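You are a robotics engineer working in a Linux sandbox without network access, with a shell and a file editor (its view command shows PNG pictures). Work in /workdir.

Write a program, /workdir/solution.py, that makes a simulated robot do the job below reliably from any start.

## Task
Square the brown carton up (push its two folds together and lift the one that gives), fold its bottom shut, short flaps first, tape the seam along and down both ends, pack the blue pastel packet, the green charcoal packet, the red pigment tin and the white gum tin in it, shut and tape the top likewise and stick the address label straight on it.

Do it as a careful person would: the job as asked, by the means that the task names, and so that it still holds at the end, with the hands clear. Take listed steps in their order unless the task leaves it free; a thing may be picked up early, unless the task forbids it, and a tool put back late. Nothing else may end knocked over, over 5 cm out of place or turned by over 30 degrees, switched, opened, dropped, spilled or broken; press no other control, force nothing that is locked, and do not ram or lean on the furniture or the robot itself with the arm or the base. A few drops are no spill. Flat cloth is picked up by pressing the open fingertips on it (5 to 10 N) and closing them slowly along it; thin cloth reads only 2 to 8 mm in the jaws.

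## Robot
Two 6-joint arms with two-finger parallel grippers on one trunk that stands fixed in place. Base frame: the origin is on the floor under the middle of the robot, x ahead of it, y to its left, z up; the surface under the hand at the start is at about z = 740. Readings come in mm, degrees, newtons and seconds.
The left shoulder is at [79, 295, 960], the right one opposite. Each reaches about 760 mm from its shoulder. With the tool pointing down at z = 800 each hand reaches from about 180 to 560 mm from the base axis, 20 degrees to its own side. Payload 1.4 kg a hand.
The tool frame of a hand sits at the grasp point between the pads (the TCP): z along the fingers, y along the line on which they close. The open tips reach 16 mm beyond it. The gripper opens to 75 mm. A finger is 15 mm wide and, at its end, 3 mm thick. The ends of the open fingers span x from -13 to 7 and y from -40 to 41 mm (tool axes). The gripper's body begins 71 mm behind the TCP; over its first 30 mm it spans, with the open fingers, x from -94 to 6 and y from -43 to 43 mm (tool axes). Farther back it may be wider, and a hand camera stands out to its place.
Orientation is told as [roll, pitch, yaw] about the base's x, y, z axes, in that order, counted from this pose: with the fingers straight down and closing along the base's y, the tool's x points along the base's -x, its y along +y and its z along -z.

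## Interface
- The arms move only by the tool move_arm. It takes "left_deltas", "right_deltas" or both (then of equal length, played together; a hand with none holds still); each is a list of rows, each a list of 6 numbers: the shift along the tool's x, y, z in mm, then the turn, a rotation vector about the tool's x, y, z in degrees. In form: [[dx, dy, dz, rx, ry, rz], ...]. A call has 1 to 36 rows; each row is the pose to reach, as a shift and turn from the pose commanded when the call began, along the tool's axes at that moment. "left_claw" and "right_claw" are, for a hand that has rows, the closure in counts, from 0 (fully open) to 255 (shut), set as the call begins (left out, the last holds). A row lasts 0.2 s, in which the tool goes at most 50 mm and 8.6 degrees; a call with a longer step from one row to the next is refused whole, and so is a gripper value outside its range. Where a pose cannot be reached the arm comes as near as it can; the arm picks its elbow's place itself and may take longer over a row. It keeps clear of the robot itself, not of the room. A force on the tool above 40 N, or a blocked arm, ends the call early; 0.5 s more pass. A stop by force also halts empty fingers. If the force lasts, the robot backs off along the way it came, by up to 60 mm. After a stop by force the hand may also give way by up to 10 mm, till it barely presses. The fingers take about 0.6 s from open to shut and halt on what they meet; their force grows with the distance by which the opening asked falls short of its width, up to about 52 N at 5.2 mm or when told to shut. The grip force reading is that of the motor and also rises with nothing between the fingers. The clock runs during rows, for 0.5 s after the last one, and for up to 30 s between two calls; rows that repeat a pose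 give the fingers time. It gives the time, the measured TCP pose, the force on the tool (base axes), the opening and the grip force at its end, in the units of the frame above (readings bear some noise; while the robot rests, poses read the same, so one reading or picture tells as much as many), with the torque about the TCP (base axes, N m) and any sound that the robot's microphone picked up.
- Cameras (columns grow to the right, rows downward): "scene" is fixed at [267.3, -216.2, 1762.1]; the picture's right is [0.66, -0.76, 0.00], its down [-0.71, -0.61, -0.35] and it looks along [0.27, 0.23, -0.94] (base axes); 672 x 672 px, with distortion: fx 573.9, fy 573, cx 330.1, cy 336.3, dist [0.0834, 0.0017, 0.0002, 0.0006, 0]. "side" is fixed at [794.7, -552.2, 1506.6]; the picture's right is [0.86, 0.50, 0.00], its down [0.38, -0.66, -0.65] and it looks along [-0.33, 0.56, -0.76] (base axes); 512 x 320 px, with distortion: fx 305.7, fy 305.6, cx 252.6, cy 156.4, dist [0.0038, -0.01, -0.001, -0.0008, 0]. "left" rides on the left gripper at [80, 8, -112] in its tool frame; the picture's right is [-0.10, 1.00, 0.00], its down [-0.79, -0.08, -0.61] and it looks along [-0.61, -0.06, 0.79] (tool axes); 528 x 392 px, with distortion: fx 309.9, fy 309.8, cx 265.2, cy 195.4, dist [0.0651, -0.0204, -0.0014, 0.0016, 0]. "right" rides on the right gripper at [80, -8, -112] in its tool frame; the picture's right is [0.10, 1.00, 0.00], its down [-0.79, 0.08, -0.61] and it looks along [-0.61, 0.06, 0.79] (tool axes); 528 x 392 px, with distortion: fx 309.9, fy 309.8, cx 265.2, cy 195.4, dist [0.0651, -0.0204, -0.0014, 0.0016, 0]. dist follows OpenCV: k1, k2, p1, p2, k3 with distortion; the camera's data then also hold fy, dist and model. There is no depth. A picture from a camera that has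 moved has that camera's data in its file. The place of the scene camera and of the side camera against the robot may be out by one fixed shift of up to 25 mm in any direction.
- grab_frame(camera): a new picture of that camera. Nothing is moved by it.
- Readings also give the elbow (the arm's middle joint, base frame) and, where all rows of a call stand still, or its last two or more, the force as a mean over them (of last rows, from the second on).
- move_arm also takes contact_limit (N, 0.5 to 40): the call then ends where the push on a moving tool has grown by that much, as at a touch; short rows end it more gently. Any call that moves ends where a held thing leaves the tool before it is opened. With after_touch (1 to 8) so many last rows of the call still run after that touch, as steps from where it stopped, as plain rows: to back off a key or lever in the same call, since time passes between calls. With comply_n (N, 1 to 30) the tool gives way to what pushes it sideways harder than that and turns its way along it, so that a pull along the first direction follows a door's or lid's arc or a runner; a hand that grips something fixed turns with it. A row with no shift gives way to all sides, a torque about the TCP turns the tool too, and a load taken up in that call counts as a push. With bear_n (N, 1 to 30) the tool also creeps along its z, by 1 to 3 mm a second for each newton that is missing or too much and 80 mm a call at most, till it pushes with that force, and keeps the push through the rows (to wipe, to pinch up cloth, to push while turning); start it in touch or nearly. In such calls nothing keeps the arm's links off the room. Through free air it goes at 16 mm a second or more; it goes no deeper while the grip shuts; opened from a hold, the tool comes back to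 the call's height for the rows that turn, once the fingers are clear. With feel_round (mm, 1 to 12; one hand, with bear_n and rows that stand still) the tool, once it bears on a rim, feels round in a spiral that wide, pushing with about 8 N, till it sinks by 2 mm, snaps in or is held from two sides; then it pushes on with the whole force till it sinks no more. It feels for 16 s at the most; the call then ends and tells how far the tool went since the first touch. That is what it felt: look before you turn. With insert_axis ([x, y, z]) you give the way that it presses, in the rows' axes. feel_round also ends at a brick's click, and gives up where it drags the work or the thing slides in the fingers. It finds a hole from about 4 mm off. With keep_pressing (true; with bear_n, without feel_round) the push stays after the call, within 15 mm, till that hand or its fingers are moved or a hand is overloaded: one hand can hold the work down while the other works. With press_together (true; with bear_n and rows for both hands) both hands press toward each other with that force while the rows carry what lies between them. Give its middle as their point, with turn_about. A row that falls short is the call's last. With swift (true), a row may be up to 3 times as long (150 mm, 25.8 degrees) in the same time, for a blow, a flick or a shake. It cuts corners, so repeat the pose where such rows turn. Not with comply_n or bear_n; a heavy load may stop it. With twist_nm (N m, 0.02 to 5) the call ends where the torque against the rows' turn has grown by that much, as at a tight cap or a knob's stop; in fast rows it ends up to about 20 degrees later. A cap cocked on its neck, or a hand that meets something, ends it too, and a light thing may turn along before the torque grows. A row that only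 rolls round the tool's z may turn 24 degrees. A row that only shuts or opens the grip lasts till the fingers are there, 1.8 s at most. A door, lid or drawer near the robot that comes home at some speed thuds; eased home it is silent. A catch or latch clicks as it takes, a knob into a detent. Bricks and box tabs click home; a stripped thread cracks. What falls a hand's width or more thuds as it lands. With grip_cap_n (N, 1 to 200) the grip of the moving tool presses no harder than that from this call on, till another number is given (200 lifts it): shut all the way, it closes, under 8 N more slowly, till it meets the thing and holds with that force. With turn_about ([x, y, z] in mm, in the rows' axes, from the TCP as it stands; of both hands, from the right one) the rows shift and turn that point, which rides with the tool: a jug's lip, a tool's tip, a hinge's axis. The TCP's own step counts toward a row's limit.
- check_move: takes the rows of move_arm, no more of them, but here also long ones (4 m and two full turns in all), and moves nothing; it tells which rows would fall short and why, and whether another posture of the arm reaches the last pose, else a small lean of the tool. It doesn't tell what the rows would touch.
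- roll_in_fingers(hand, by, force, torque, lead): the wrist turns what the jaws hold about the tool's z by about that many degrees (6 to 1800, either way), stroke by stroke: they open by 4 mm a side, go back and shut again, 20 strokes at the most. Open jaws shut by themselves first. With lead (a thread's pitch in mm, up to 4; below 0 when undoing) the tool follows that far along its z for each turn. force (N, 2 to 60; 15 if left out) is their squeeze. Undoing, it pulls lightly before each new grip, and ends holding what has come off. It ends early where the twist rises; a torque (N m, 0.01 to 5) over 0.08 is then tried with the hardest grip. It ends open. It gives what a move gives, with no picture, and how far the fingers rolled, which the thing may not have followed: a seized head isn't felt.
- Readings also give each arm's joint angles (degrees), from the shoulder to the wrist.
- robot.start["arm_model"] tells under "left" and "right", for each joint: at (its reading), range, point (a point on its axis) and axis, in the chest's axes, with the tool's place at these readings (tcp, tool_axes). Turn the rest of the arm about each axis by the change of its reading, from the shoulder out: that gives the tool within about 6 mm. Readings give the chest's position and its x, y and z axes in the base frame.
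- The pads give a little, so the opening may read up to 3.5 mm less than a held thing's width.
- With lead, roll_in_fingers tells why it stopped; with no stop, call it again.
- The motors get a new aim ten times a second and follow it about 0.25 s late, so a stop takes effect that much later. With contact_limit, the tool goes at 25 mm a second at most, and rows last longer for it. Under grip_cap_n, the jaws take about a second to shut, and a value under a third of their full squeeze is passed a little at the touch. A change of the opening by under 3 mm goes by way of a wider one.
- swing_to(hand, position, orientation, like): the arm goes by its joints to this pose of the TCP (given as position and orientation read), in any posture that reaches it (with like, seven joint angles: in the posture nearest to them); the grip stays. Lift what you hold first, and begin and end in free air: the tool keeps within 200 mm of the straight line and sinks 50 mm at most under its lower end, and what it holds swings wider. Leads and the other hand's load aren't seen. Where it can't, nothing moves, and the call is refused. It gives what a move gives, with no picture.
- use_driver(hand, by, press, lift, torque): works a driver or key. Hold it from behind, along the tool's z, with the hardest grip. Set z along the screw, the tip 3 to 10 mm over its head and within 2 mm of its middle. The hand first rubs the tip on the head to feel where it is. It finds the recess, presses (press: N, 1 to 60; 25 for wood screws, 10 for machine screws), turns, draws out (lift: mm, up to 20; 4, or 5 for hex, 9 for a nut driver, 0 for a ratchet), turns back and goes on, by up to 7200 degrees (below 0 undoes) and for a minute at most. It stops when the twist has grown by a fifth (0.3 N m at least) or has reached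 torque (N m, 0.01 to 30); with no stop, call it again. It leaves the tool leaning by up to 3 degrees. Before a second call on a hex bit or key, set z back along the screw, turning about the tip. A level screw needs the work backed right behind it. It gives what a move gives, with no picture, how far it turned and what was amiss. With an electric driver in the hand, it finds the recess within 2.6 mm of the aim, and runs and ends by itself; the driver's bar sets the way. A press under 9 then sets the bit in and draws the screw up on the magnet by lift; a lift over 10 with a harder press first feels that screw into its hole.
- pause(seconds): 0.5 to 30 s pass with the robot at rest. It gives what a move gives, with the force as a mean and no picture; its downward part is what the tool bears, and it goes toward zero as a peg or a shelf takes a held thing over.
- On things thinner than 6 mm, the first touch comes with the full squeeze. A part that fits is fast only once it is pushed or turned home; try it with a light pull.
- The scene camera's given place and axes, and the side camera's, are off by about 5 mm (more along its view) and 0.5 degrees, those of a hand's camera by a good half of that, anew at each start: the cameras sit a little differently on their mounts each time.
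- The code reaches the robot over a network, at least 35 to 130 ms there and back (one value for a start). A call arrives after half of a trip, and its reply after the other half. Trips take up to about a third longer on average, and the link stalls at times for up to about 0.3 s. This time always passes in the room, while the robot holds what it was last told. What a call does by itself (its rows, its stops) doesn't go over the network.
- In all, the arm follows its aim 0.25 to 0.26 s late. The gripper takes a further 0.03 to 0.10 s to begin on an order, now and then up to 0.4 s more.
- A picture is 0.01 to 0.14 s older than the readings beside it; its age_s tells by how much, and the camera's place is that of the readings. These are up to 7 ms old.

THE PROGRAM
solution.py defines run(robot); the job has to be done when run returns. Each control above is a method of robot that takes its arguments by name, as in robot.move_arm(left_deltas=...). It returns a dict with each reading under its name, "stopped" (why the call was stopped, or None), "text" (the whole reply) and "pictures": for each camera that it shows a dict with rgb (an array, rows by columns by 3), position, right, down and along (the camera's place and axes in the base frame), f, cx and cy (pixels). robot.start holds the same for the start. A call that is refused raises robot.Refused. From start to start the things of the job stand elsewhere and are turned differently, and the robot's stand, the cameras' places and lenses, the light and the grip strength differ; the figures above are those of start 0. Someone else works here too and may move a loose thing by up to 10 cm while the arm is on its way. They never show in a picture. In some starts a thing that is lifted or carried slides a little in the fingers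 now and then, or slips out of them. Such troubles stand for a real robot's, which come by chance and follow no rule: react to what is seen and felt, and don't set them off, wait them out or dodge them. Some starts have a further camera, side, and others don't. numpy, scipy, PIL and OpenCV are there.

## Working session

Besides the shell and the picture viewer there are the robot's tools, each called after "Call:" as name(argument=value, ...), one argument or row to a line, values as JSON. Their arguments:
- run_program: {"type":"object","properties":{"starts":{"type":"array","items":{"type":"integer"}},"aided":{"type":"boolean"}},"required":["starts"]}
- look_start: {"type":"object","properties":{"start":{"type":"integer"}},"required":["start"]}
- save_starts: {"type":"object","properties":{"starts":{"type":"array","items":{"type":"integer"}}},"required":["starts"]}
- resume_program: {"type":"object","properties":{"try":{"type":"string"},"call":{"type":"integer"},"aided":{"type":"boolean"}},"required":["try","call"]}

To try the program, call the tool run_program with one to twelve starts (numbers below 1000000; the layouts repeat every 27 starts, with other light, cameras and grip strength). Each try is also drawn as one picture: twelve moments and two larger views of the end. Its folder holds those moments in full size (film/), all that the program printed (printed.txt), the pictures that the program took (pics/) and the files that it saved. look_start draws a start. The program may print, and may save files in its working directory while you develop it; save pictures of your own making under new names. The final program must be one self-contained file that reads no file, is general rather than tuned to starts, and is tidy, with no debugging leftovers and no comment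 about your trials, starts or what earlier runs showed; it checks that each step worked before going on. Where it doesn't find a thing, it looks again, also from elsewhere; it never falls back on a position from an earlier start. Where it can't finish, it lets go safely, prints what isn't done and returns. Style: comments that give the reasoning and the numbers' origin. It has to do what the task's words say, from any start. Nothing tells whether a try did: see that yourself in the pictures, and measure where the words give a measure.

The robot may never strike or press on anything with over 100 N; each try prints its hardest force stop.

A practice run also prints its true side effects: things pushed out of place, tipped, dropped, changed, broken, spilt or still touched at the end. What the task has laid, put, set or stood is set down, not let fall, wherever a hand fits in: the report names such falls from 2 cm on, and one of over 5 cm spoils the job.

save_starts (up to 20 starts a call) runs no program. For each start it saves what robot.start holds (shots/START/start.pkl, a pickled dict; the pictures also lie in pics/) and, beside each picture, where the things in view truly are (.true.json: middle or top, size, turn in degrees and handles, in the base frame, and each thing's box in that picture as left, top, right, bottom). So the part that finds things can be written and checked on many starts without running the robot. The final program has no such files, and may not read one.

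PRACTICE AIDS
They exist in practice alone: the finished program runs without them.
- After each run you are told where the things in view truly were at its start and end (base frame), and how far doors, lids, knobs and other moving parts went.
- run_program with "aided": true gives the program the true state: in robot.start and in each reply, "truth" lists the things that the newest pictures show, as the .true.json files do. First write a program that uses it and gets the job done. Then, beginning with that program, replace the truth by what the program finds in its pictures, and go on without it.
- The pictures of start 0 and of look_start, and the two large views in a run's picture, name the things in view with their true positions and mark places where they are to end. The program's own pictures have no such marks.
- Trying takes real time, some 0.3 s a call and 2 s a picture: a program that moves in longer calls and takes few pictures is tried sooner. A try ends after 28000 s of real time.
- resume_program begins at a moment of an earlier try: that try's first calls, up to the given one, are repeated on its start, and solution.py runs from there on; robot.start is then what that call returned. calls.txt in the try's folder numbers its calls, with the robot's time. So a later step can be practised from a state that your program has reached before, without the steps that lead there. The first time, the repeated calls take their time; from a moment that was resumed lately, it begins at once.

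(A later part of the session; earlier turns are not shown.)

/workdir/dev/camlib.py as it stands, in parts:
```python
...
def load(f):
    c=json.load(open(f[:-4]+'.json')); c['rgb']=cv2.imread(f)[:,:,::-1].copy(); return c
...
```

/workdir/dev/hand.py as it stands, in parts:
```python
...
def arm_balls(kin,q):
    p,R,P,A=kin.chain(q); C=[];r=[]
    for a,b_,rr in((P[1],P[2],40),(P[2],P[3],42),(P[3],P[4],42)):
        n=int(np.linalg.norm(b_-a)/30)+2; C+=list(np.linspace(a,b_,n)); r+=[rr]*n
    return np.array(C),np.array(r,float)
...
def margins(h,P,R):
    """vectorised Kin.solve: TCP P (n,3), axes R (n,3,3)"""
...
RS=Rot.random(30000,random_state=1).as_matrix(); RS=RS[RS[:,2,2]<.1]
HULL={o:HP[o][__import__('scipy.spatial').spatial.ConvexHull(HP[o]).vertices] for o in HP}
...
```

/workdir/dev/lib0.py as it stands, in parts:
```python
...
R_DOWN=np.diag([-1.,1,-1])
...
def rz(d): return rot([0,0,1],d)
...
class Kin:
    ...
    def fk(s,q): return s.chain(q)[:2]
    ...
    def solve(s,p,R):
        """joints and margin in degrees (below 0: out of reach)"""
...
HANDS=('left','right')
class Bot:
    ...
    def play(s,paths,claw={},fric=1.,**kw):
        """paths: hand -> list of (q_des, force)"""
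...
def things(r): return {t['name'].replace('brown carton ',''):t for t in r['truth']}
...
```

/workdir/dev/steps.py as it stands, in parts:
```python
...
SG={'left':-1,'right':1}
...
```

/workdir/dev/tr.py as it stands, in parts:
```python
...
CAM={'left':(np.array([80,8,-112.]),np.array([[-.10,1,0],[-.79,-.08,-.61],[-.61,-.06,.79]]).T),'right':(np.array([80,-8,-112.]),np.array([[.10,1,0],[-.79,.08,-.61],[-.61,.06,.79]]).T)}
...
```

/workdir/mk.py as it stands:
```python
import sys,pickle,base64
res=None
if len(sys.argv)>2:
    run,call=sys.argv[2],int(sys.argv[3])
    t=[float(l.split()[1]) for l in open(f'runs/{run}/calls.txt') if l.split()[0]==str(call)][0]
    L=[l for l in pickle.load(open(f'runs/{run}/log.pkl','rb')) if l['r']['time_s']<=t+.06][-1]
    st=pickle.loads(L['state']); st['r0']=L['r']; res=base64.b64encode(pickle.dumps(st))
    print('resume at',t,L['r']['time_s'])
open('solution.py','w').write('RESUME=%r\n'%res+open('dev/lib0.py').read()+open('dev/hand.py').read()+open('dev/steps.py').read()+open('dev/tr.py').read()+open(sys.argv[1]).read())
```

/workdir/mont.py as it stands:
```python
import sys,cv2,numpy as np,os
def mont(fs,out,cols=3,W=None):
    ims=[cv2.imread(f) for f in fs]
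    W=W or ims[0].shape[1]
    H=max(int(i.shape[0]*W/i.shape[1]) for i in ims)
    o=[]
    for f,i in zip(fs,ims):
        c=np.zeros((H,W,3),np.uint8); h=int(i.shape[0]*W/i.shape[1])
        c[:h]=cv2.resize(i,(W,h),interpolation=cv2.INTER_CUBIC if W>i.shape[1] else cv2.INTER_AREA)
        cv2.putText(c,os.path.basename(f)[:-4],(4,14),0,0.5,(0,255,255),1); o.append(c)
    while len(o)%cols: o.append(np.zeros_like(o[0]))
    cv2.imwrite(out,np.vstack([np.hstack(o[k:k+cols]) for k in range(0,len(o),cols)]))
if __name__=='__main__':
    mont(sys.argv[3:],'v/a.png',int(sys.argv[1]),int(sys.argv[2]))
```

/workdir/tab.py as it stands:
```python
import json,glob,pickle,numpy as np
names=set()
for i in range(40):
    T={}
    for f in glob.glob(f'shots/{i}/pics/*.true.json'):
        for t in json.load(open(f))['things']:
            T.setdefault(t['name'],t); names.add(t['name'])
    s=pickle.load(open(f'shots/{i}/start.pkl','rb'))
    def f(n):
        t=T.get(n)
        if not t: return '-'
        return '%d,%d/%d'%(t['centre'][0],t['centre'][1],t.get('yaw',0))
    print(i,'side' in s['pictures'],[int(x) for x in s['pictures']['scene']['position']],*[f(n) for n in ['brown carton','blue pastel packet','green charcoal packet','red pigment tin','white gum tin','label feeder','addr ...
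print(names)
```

```bash
cd /workdir && python3 tab.py | head -40; cat shots/6/pics/*scene*.true.json | head -c 5000; ls shots/6/pics
```

```text
0 True [267, -216, 1762] 450,-11/-94 522,183/84 449,226/-95 548,316/-129 680,86/86 670,210/-85 644,208/-85 [240.0, 101.0, 4.0] [740.0, 743.0] []
1 True [72, -787, 1306] - 464,185/-95 363,136/-60 548,47/-84 572,182/19 - 670,105/-90  None []
2 True [-301, 1070, 1145] 508,-55/-80 513,327/-171 446,189/68 552,238/-94 530,159/63 - 641,187/-104 [240.0, 101.0, 4.0] [740.0, 743.0] []
3 True [-141, -636, 1284] 459,-98/-93 471,99/3 336,248/-19 568,267/103 444,240/175 - 620,155/-90 [240.0, 101.0, 4.0] [740.0, 743.0] []
4 True [-16, 836, 1234] 355,-145/-89 486,71/-93 288,132/124 557,-44/37 394,92/-105 - 606,139/-104 [240.0, 101.0, 4.0] [740.0, 743.0] []
5 True [-44, -659, 1170] 515,-101/-89 484,115/65 400,133/95 655,101/-96 640,170/-20 - 763,154/-55 [240.0, 101.0, 4.0] [740.0, 743.0] []
6 True [-339, 1399, 1250] 455,-65/-90 427,185/106 335,150/-94 531,276/-90 603,266/-108 646,155/-90 620,155/-90 [240.0, 101.0, 4.0] [740.0, 743.0] []
7 True [-95, 1363, 1325] 405,-65/-90 365,145/-87 285,150/-94 587,13/-66 331,257/-75 596,155/-90 570,155/-90 [240.0, 101.0, 4.0] [740.0, 743.0] [('red tape gun', [424.0, -486.0, 769.0], [307.0, 125.0, 58.0], 10.0)]
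8 True [-2, -850, 1289] 446,-180/-78 469,41/-90 380,20/56 734,-86/-86 549,23/138 - 659,73/-120 [240.0, 101.0, 4.0] [740.0, 743.0] []
9 True [808, 831, 1124] 407,-191/-63 366,185/-74 365,54/-69 585,180/-159 510,24/119 - 685,26/-98 [240.0, 101.0, 4.0] [740.0, 743.0] []
10 True [-21, 743, 1203] 474,-148/-106 386,170/48 497,222/118 610,267/-156 293,43/-49 - 682,83/-105 [240.0, 101.0, 4.0] [740.0, 743.0] []
11 True [-44, -616, 1253] 470,-51/-75 494,321/-180 387,198/-89 471,215/-36 574,146/-13 - 675,204/-114 [240.0, 101.0, 4.0] [740.0, 743.0] []
12 True [-119, -750, 1286] 408,-218/-54 438,13/-91 331,89/-118 497,161/-65 524,-9/-179 - 652,63/-72 [240.0, 101.0, 4.0] [740.0, 743.0] []
13 True [528, 895, 1294] 323,-86/-71 396,153/-160 377,330/-97 561,-10/127 498,286/101 - 610,165/-53 [240.0, 101.0, 4.0] [740.0, 743.0] []
14 True [-62, -780, 1228] 493,-124/-90 410,220/149 308,154/74 573,207/168 539,49/-38 - 620,105/-90 [240.0, 101.0, 4.0] [740.0, 743.0] []
15 True [-87, -658, 1205] 503,-73/-83 523,331/20 421,214/-87 560,113/32 489,229/30 - 680,152/-95 [240.0, 101.0, 4.0] [740.0, 743.0] []
16 True [119, 809, 1171] 455,-15/-90 415,195/-87 352,282/-3 295,161/75 539,209/145 646,205/-90 620,205/-90 [240.0, 101.0, 4.0] [740.0, 743.0] []
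17 True [-128, -803, 1186] 455,-165/-90 432,157/62 313,100/71 536,170/-88 633,-43/91 - 620,55/-90 [240.0, 101.0, 4.0] [740.0, 743.0] []
18 True [-58, -819, 1249] 506,-244/-97 561,-28/-117 421,-18/-85 580,130/151 501,95/158 - 716,-58/-77 [240.0, 101.0, 4.0] [740.0, 743.0] []
19 True [-15, -848, 1116] 505,-165/-90 465,45/-87 385,50/-94 431,172/148 341,-52/88 - 670,55/-90 [240.0, 101.0, 4.0] [740.0, 743.0] []
20 True [-97, 836, 1066] 484,-85/-100 449,238/94 341,206/-136 605,291/-144 546,99/-123 - 680,96/-76 [240.0, 101.0, 4.0] [740.0, 743.0] []
21 True [-90, -789, 1212] 345,-164/-57 386,53/157 268,91/-112 432,147/-24 487,32/69 - 580,72/-77 [240.0, 101.0, 4.0] [740.0, 743.0] []
22 True [-164, -671, 1218] 454,-134/-66 396,67/-85 322,219/46 651,-51/-31 473,105/-148 - 592,184/-77 [240.0, 101.0, 4.0] [740.0, 743.0] []
23 True [-155, -760, 1308] 380,-234/-79 342,-8/-62 532,47/-82 380,151/69 431,3/91 - 659,20/-82 [240.0, 101.0, 4.0] [740.0, 743.0] []
24 True [-54, -653, 1087] 422,-66/-76 485,226/111 371,140/-116 594,139/-25 688,16/163 - 609,274/-74 [240.0, 101.0, 4.0] [740.0, 743.0] []
25 True [178, 753, 1177] 407,-102/-97 400,126/-97 312,226/-106 516,79/12 564,304/-19 - 597,106/-90 [240.0, 101.0, 4.0] [740.0, 743.0] []
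26 True [-99, -817, 1234] 404,-208/-67 415,-5/-87 314,44/-86 604,138/-66 502,18/99 - 630,-23/-108 [240.0, 101.0, 4.0] [740.0, 743.0] []
27 True [-81, 713, 1047] 450,-11/-94 522,183/84 449,226/-95 548,316/-129 680,86/86 - 644,208/-85 [240.0, 101.0, 4.0] [740.0, 743.0] []
28 True [-356, -899, 1437] - 464,185/-95 363,136/-60 548,47/-84 572,182/19 - 670,105/-90  None []
29 True [679, 868, 1106] 508,-55/-80 513,327/-171 446,189/68 552,238/-94 530,159/63 667,181/-104 641,187/-104 [240.0, 101.0, 4.0] [740.0, 743.0] []
30 True [-216, 1386, 1376] 459,-98/-93 471,99/3 336,248/-19 568,267/103 444,240/175 - 620,155/-90 [240.0, 101.0, 4.0] [740.0, 743.0] []
31 True [635, 900, 1174] 355,-145/-89 486,71/-93 288,132/124 557,-44/37 394,92/-105 - 606,139/-104 [240.0, 101.0, 4.0] [740.0, 743.0] [('red tape gun', [424.0, -536.0, 769.0], [307.0, 125.0, 58.0], 10.0)]
32 True [88, 1218, 1185] 515,-101/-89 484,115/65 400,133/95 655,101/-96 640,170/-20 - 763,154/-55 [240.0, 101.0, 4.0] [740.0, 743.0] []
33 True [317, 1324, 1300] 455,-65/-90 427,185/106 335,150/-94 531,276/-90 603,266/-108 - 620,155/-90 [240.0, 101.0, 4.0] [740.0, 743.0] []
34 True [-41, 746, 1053] 405,-65/-90 365,145/-87 285,150/-94 587,13/-66 331,257/-75 596,155/-90 570,155/-90 [240.0, 101.0, 4.0] [740.0, 743.0] []
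35 True [-216, -744, 1160] 446,-180/-78 469,41/-90 380,20/56 734,-86/-86 549,23/138 - 659,73/-120 [240.0, 101.0, 4.0] [740.0, 743.0] []
36 True [61, -181, 1809] 407,-191/-63 366,185/-74 365,54/-69 585,180/-159 510,24/119 - 685,26/-98 [240.0, 101.0, 4.0] [740.0, 743.0] [('red tape gun', [474.0, -586.0, 769.0], [307.0, 125.0, 58.0], 10.0)]
37 True [48, -763, 1239] 474,-148/-106 386,170/48 497,222/118 610,267/-156 293,43/-49 - 682,83/-105 [240.0, 101.0, 4.0] [740.0, 743.0] []
38 True [129, -741, 1194] 470,-51/-75 494,321/-180 387,198/-89 471,215/-36 574,146/-13 - 675,204/-114 [240.0, 101.0, 4.0] [740.0, 743.0] []
39 True [-184, -740, 1197] 408,-218/-54 438,13/-91 331,89/-118 497,161/-65 524,-9/-179 - 652,63/-72 [240.0, 101.0, 4.0] [740.0, 743.0] []
{"time_s": 0.0, "things": [{"name": "brown carton", "centre": [455.0, -65.0, 742.0], "size": [240.0, 101.0, 4.0], "yaw": -90.0, "tilt": 0, "foot_top_z": [740.0, 743.0], "box": [278, 414, 328, 424]}, {"name": "blue pastel packet", "centre": [427.0, 185.0, 752.0], "size": [100.0, 54.0, 24.0], "yaw": 106.0, "tilt": 0, "foot_top_z": [740.0, 764.0], "box": [253, 420, 300, 454]}, {"name": "brown carton inside", "top": [410.0, -65.0, 828.0], "size": [228.0, 158.0], "yaw": -90.0}, {"name": "green charcoal packet", "centre": [335.0, 150.0, 751.0], "size": [110.0, 34.0, 22.0], "yaw": -94.0, "tilt": 0, "foot_top_z": [740.0, 762.0], "box": [308, 423, 361, 457]}, {"name": "red pigment tin", "centre": [531.0, 276.0, 761.0], "size": [48.0, 48.0, 42.0], "yaw": -90.0, "tilt": 0, "foot_top_z": [740.0, 782.0], "box": [179, 421, 209, 454]}, {"name": "white gum tin", "centre": [603.0, 266.0, 758.0], "size": [42.0, 42.0, 36.0], "yaw": -108.0, "tilt": 0, "foot_top_z": [740.0, 776.0], "box": [151, 417, 176, 445]}, {"name": "address label", "centre": [620.0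, 155.0, 815.0], "size": [76.0, 114.0, 0.0], "yaw": -90.0, "tilt": 0, "foot_top_z": [814.0, 816.0], "box": [156, 373, 233, 391]}, {"name": "brown carton left bottom flap", "centre": [365.0, -30.0, 749.0], "handles": [[330.0, -57.0, 750.0]], "moves": "turns", "axis": [0.0, -1.0, 0.03], "pivot": [408.0, -30.0, 749.0], "now": 0.0, "shut_open": [90.0, 0.0], "box": [324, 394, 406, 428]}, {"name": "brown carton front bottom flap", "centre": [361.0, -65.0, 742.0], "handles": [[326.0, -26.0, 742.0]], "moves": "turns", "axis": [0.0, 1.0, 0.0], "pivot": [404.0, -65.0, 742.0], "now": 0.0, "shut_open": [90.0, 0.0], "box": [328, 395, 423, 430]}, {"name": "brown carton back bottom flap", "centre": [361.0, -235.0, 752.0], "handles": [[326.0, -274.0, 752.0]], "moves": "turns", "axis": [0.0, -1.0, 0.0], "pivot": [404.0, -235.0, 752.0], "now": 0.0, "shut_open": [90.0, 0.0], "box": [368, 367, 431, 400]}, {"name": "brown carton left wall", "centre": [455.0, -30.0, 749.0], "moves": "turns", "axis": [-1.0, 0.0, 0.0], "pivot": [455.0, -115.0, 750.0], "now": 2.0, "shut_open": [90.0, 0.0], "box": [280, 387, 366, 421]}, {"name": "brown carton right bottom flap", "centre": [365.0, -270.0, 745.0], "handles": [[330.0, -243.0, 744.0]], "moves": "turns", "axis": [0.0, 1.0, -0.03], "pivot": [408.0, -270.0, 745.0], "now": -0.0, "shut_open": [90.0, 0.0], "box": [418, 386, 434, 395]}, {"name": "brown carton back wall", "centre": [455.0, -235.0, 752.0], "moves": "turns", "axis": [-1.0, 0.0, 0.0], "pivot": [455.0, -355.0, 750.0], "now": 178.0, "shut_open": [90.0, 0.0], "box": [324, 361, 418, 395]}, {"name": "label feeder", "centre": [646.0, 155.0, 777.0], "size": [120.0, 118.0, 75.0], "yaw": -90.0, "tilt": 0, "foot_top_z": [740.0, 815.0], "box": [137, 369, 226, 431]}, {"name": "brown carton right wall", "centre":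 [455.0, -270.0, 745.0], "moves": "turns", "axis": [-1.0, 0.0, 0.0], "pivot": [455.0, -185.0, 743.0], "now": 2.0, "shut_open": [90.0, 0.0]}, {"name": "brown carton left top flap", "centre": [545.0, -30.0, 749.0], "handles": [[580.0, -30.0, 749.0]], "moves": "turns", "axis": [0.0, 1.0, -0.03], "pivot": [502.0, -30.0, 749.0], "now": 0.0, "shut_open": [90.0, 0.0], "box": [243, 382, 324, 413]}]}000_left.json
000_left.png
000_left.true.json
000_right.json
000_right.png
000_right.true.json
000_scene.json
000_scene.png
000_scene.true.json
000_side.json
000_side.png
000_side.true.json
```

View /workdir/start0/pics/000_scene.png

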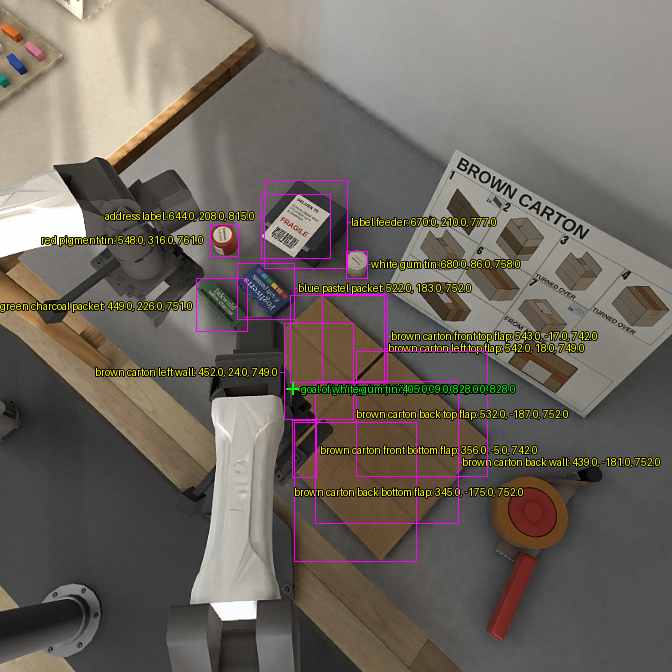

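```bash
cd /workdir && python3 mont.py 3 528 shots/6/pics/000_left.png shots/6/pics/000_right.png shots/13/pics/000_left.png shots/13/pics/000_right.png shots/21/pics/000_left.png shots/21/pics/000_right.png; ls runs; ls runs/032_start6/pics runs/032_start6/film
```

```text
003_start0
004_start0
005_start0
006_start0
007_start0
008_start0
009_start4
010_start4
011_start4
012_start4
013_start6
014_start6
015_start6
016_start6
017_start6
018_start6
019_start6
020_start0
021_start6
022_start6
023_start6
024_start6
025_start6
026_start6
027_start6
028_start6
029_start6
030_start6
031_start6
032_start6
033_start6
034_start6
035_start6
runs/032_start6/film:
00_212s.png
01_212s.png
02_225s.png
03_225s.png
04_225s.png
05_238s.png
06_238s.png
07_250s.png
08_250s.png
09_250s.png
10_257s.png
11_257s.png

runs/032_start6/pics:
176_side.json
176_side.png
177_side.json
177_side.png
180_left.json
180_left.png
181_side.json
181_side.png
201_side.json
201_side.png
208_left.json
208_left.png
```

View /workdir/v/a.png

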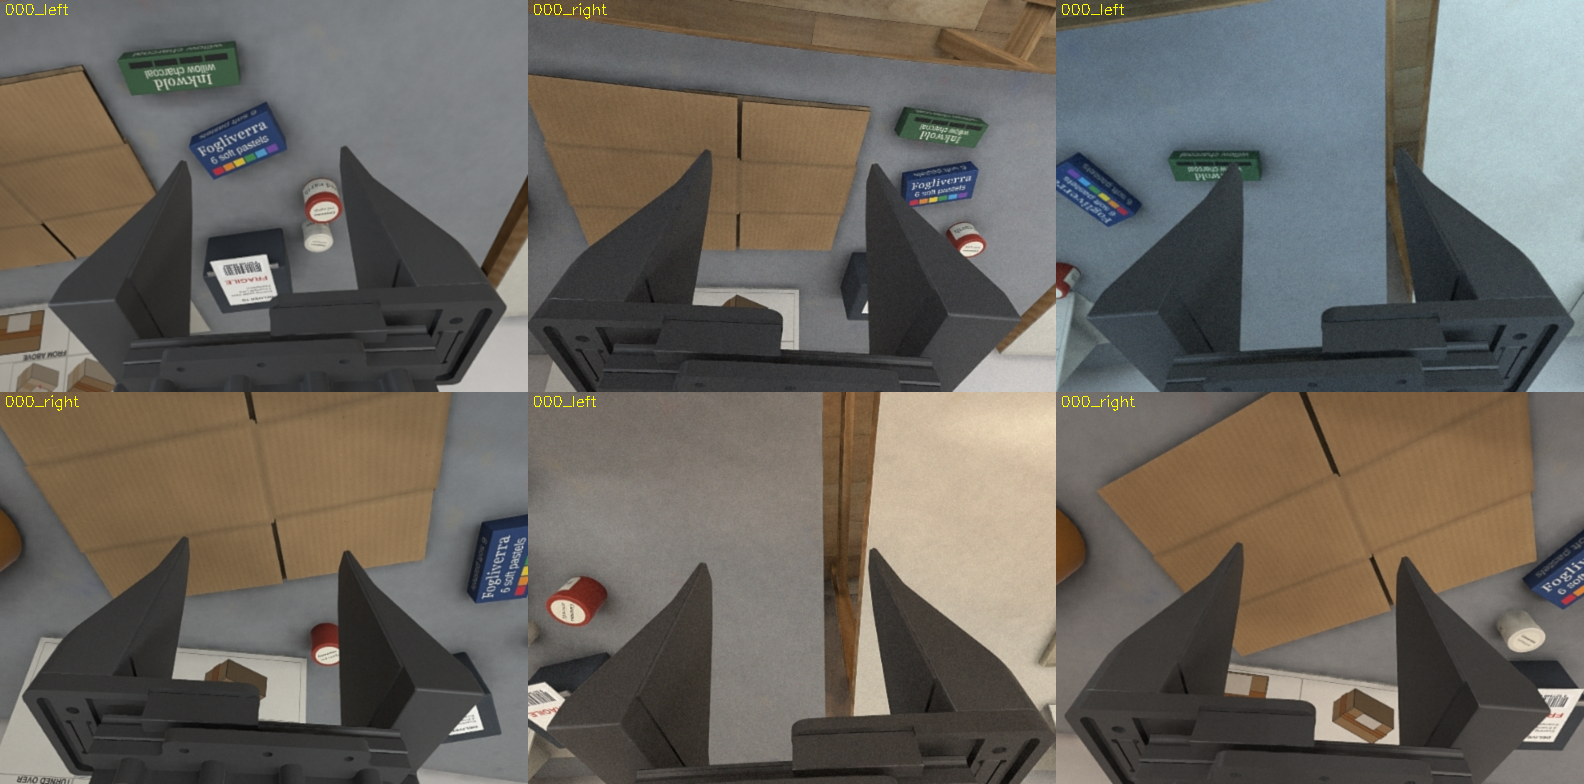

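```bash
cd /workdir && cat > dev/e21.py <<'EOF'
def low(kin,q):
    p,R=kin.fk(q); W=p+HULL[75]@R.T; C,r=arm_balls(kin,q)
    plat=np.maximum(W[:,0]-170,W[:,2]-919).min()
    return min(W[:,2].min()-830,(C[:,2]-r).min()-830,plat-25)
def line_ok(kin,a,b_): return min(low(kin,a+(b_-a)*t) for t in np.linspace(0,1,12))>0
def views(b,h,target,n,rng):
    t,C=CAM[h]; U,_,V=np.linalg.svd(C); C=U@V; R=RS
    d=np.c_[rng.uniform(-.25,.25,len(R)),rng.uniform(-.4,0,len(R)),np.ones(len(R))]@C.T; d/=np.linalg.norm(d,axis=1)[:,None]
    dw=np.einsum('nij,nj->ni',R,d); P=target+np.c_[rng.uniform(-60,60,(len(R),2)),np.zeros(len(R))]-dw*rng.uniform(280,460,len(R))[:,None]-R@t
    q,m=margins(h,P,R); ok=(m>5)&(dw[:,2]<-.62); q=q[ok]; q=np.array([x for x in q[:700] if low(b.kin[h],x)>15])
    S=[b.des[h]]
    for i in range(n): S.append(q[np.argmax(np.min([np.linalg.norm((q-s)*[1.5,1.5,1.5,1,1,.5],axis=1) for s in S],0))])
    out=[S.pop(0)]
    while S: out.append(S.pop(int(np.argmin([np.abs(s-out[-1]).max() for s in S]))))
    return out[1:]
def jline(b,h,qb):
    qa=b.des[h]; n=int(np.abs(qb-qa).max()/4)+1
    return [(qa+(qb-qa)*k/n,np.zeros(3)) for k in range(1,n+1)]
def main(b):
    rng=np.random.default_rng(0); D=[]; start={k:v for k,v in b.robot.start.items()}
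    T=things(b.r); g=T['brown carton']; target=np.array(g['centre'])+rz(g['yaw'])@[85,0,0]
    park={h:b.kin[h].solve(np.array([230,-470*SG[h],980.]),rz(-45*SG[h])@R_DOWN@rz(180))[0] for h in HANDS}; print(park)
    home={h:b.kin[h].solve(np.array([330,-200*SG[h],980.]),rz(20*SG[h])@R_DOWN@rz(180))[0] for h in HANDS}
    for h,g in(HANDS[::-1],HANDS):
        b.play({g:jline(b,g,park[g]),h:jline(b,h,home[h])})
        for q in views(b,h,target,14,rng):
            if not line_ok(b.kin[h],b.des[h],q):
                b.play({h:jline(b,h,home[h])})
                if not line_ok(b.kin[h],b.des[h],q): print('skip'); continue
            L=jline(b,h,q); b.play({h:L+L[-1:]})
            r=b.robot.grab_frame(camera=h); D.append(dict(h=h,pic=r['pictures'][h],r={k:v for k,v in b.r.items() if k!='pictures'},g={k:v for k,v in r.items() if k!='pictures'},des=b.des[h],cmd=b.cmd[h],dir=b.dir[h]))
            print(h,b.r['time_s'],q,b.q(h)-q)
        b.play({h:jline(b,h,home[h])})
    pickle.dump(dict(start=start,D=D),open('data.pkl','wb'))
EOF
python3 mk.py dev/e21.py; python3 - <<'EOF'
import pickle,glob,numpy as np
for k in range(0,40,4):
    s=pickle.load(open(f'/workdir/shots/{k}/start.pkl','rb'))
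    print(k,s['chest position'],s['chest axes'][0],s['left_position'],s['right_position'],s['right_joint angles'],list(s['pictures']))
print({k:(v if k!='rgb' else v.shape) for k,v in s['pictures']['left'].items()})
EOF
```

```text
0 [0.1, -0.1, 960.1] [1.0, -0.0002, 0.0] [323.2, 226.9, 957.0] [267.6, -57.8, 956.7] [44.3, 17.0, 0.0, 90.2, 72.5, 90.7, 43.3] ['scene', 'right', 'left', 'side']
4 [0.1, 0.0, 960.0] [1.0, -0.0002, 0.0] [280.6, 440.8, 955.2] [338.3, -204.8, 957.1] [16.6, 14.2, 0.0, 93.8, 72.0, 90.0, 16.0] ['scene', 'right', 'left', 'side']
8 [-0.1, -0.0, 960.0] [1.0, -0.0002, 0.0] [287.3, 419.1, 955.2] [288.5, -166.5, 1012.2] [25.7, 7.1, 0.0, 89.8, 82.9, 89.2, 25.3] ['scene', 'right', 'left', 'side']
12 [0.1, -0.0, 959.9] [1.0, -0.0002, 0.0] [290.1, 411.6, 957.8] [319.8, -230.5, 998.9] [12.6, 8.5, 0.0, 91.1, 80.2, 89.3, 12.2] ['scene', 'right', 'left', 'side']
16 [0.0, 0.1, 960.1] [1.0, -0.0002, 0.0] [307.9, 249.8, 956.7] [318.5, -96.0, 957.8] [34.1, 20.6, 0.0, 85.3, 74.0, 90.0, 33.1] ['scene', 'right', 'left', 'side']
20 [-0.0, 0.0, 960.0] [1.0, -0.0002, 0.0] [249.0, 476.6, 1016.6] [268.4, -66.9, 990.0] [43.1, 14.6, 0.0, 85.6, 78.4, 90.6, 42.4] ['scene', 'right', 'left', 'side']
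24 [0.1, -0.1, 960.1] [1.0, -0.0002, 0.0] [309.0, 540.8, 959.0] [320.3, -93.9, 957.6] [34.4, 21.0, 0.0, 84.6, 74.0, 90.4, 33.5] ['scene', 'right', 'left', 'side']
28 [0.1, 0.2, 960.0] [1.0, -0.0002, 0.0] [326.5, 520.5, 958.0] [299.2, -143.7, 1012.3] [28.6, 11.7, 0.0, 84.3, 83.9, 89.1, 27.7] ['scene', 'right', 'left', 'side']
32 [0.0, 0.1, 960.2] [1.0, -0.0002, 0.0] [261.6, 465.5, 1019.6] [295.8, -152.1, 1020.4] [27.6, 10.5, 0.0, 83.9, 85.7, 89.2, 26.8] ['scene', 'right', 'left', 'side']
36 [-0.1, 0.1, 960.0] [1.0, -0.0002, 0.0] [282.4, 426.7, 988.0] [320.5, -228.9, 958.2] [12.9, 9.1, 0.0, 99.8, 71.2, 89.4, 12.6] ['scene', 'right', 'left', 'side']
{'position': array([ 204.8,  434.7, 1101. ]), 'right': array([ 0.0873,  0.9962, -0.0045]), 'down': array([ 0.8   , -0.0673,  0.5962]), 'along': array([ 0.5936, -0.0557, -0.8028]), 'f': 309.9, 'cx': 265.2, 'cy': 195.4, 'fy': 309.8, 'dist': array([ 0.0651, -0.0204, -0.0014,  0.0016,  0.    ]), 'model': 'radial', 'age_s': 0.027, 'rgb': (392, 528, 3)}
```

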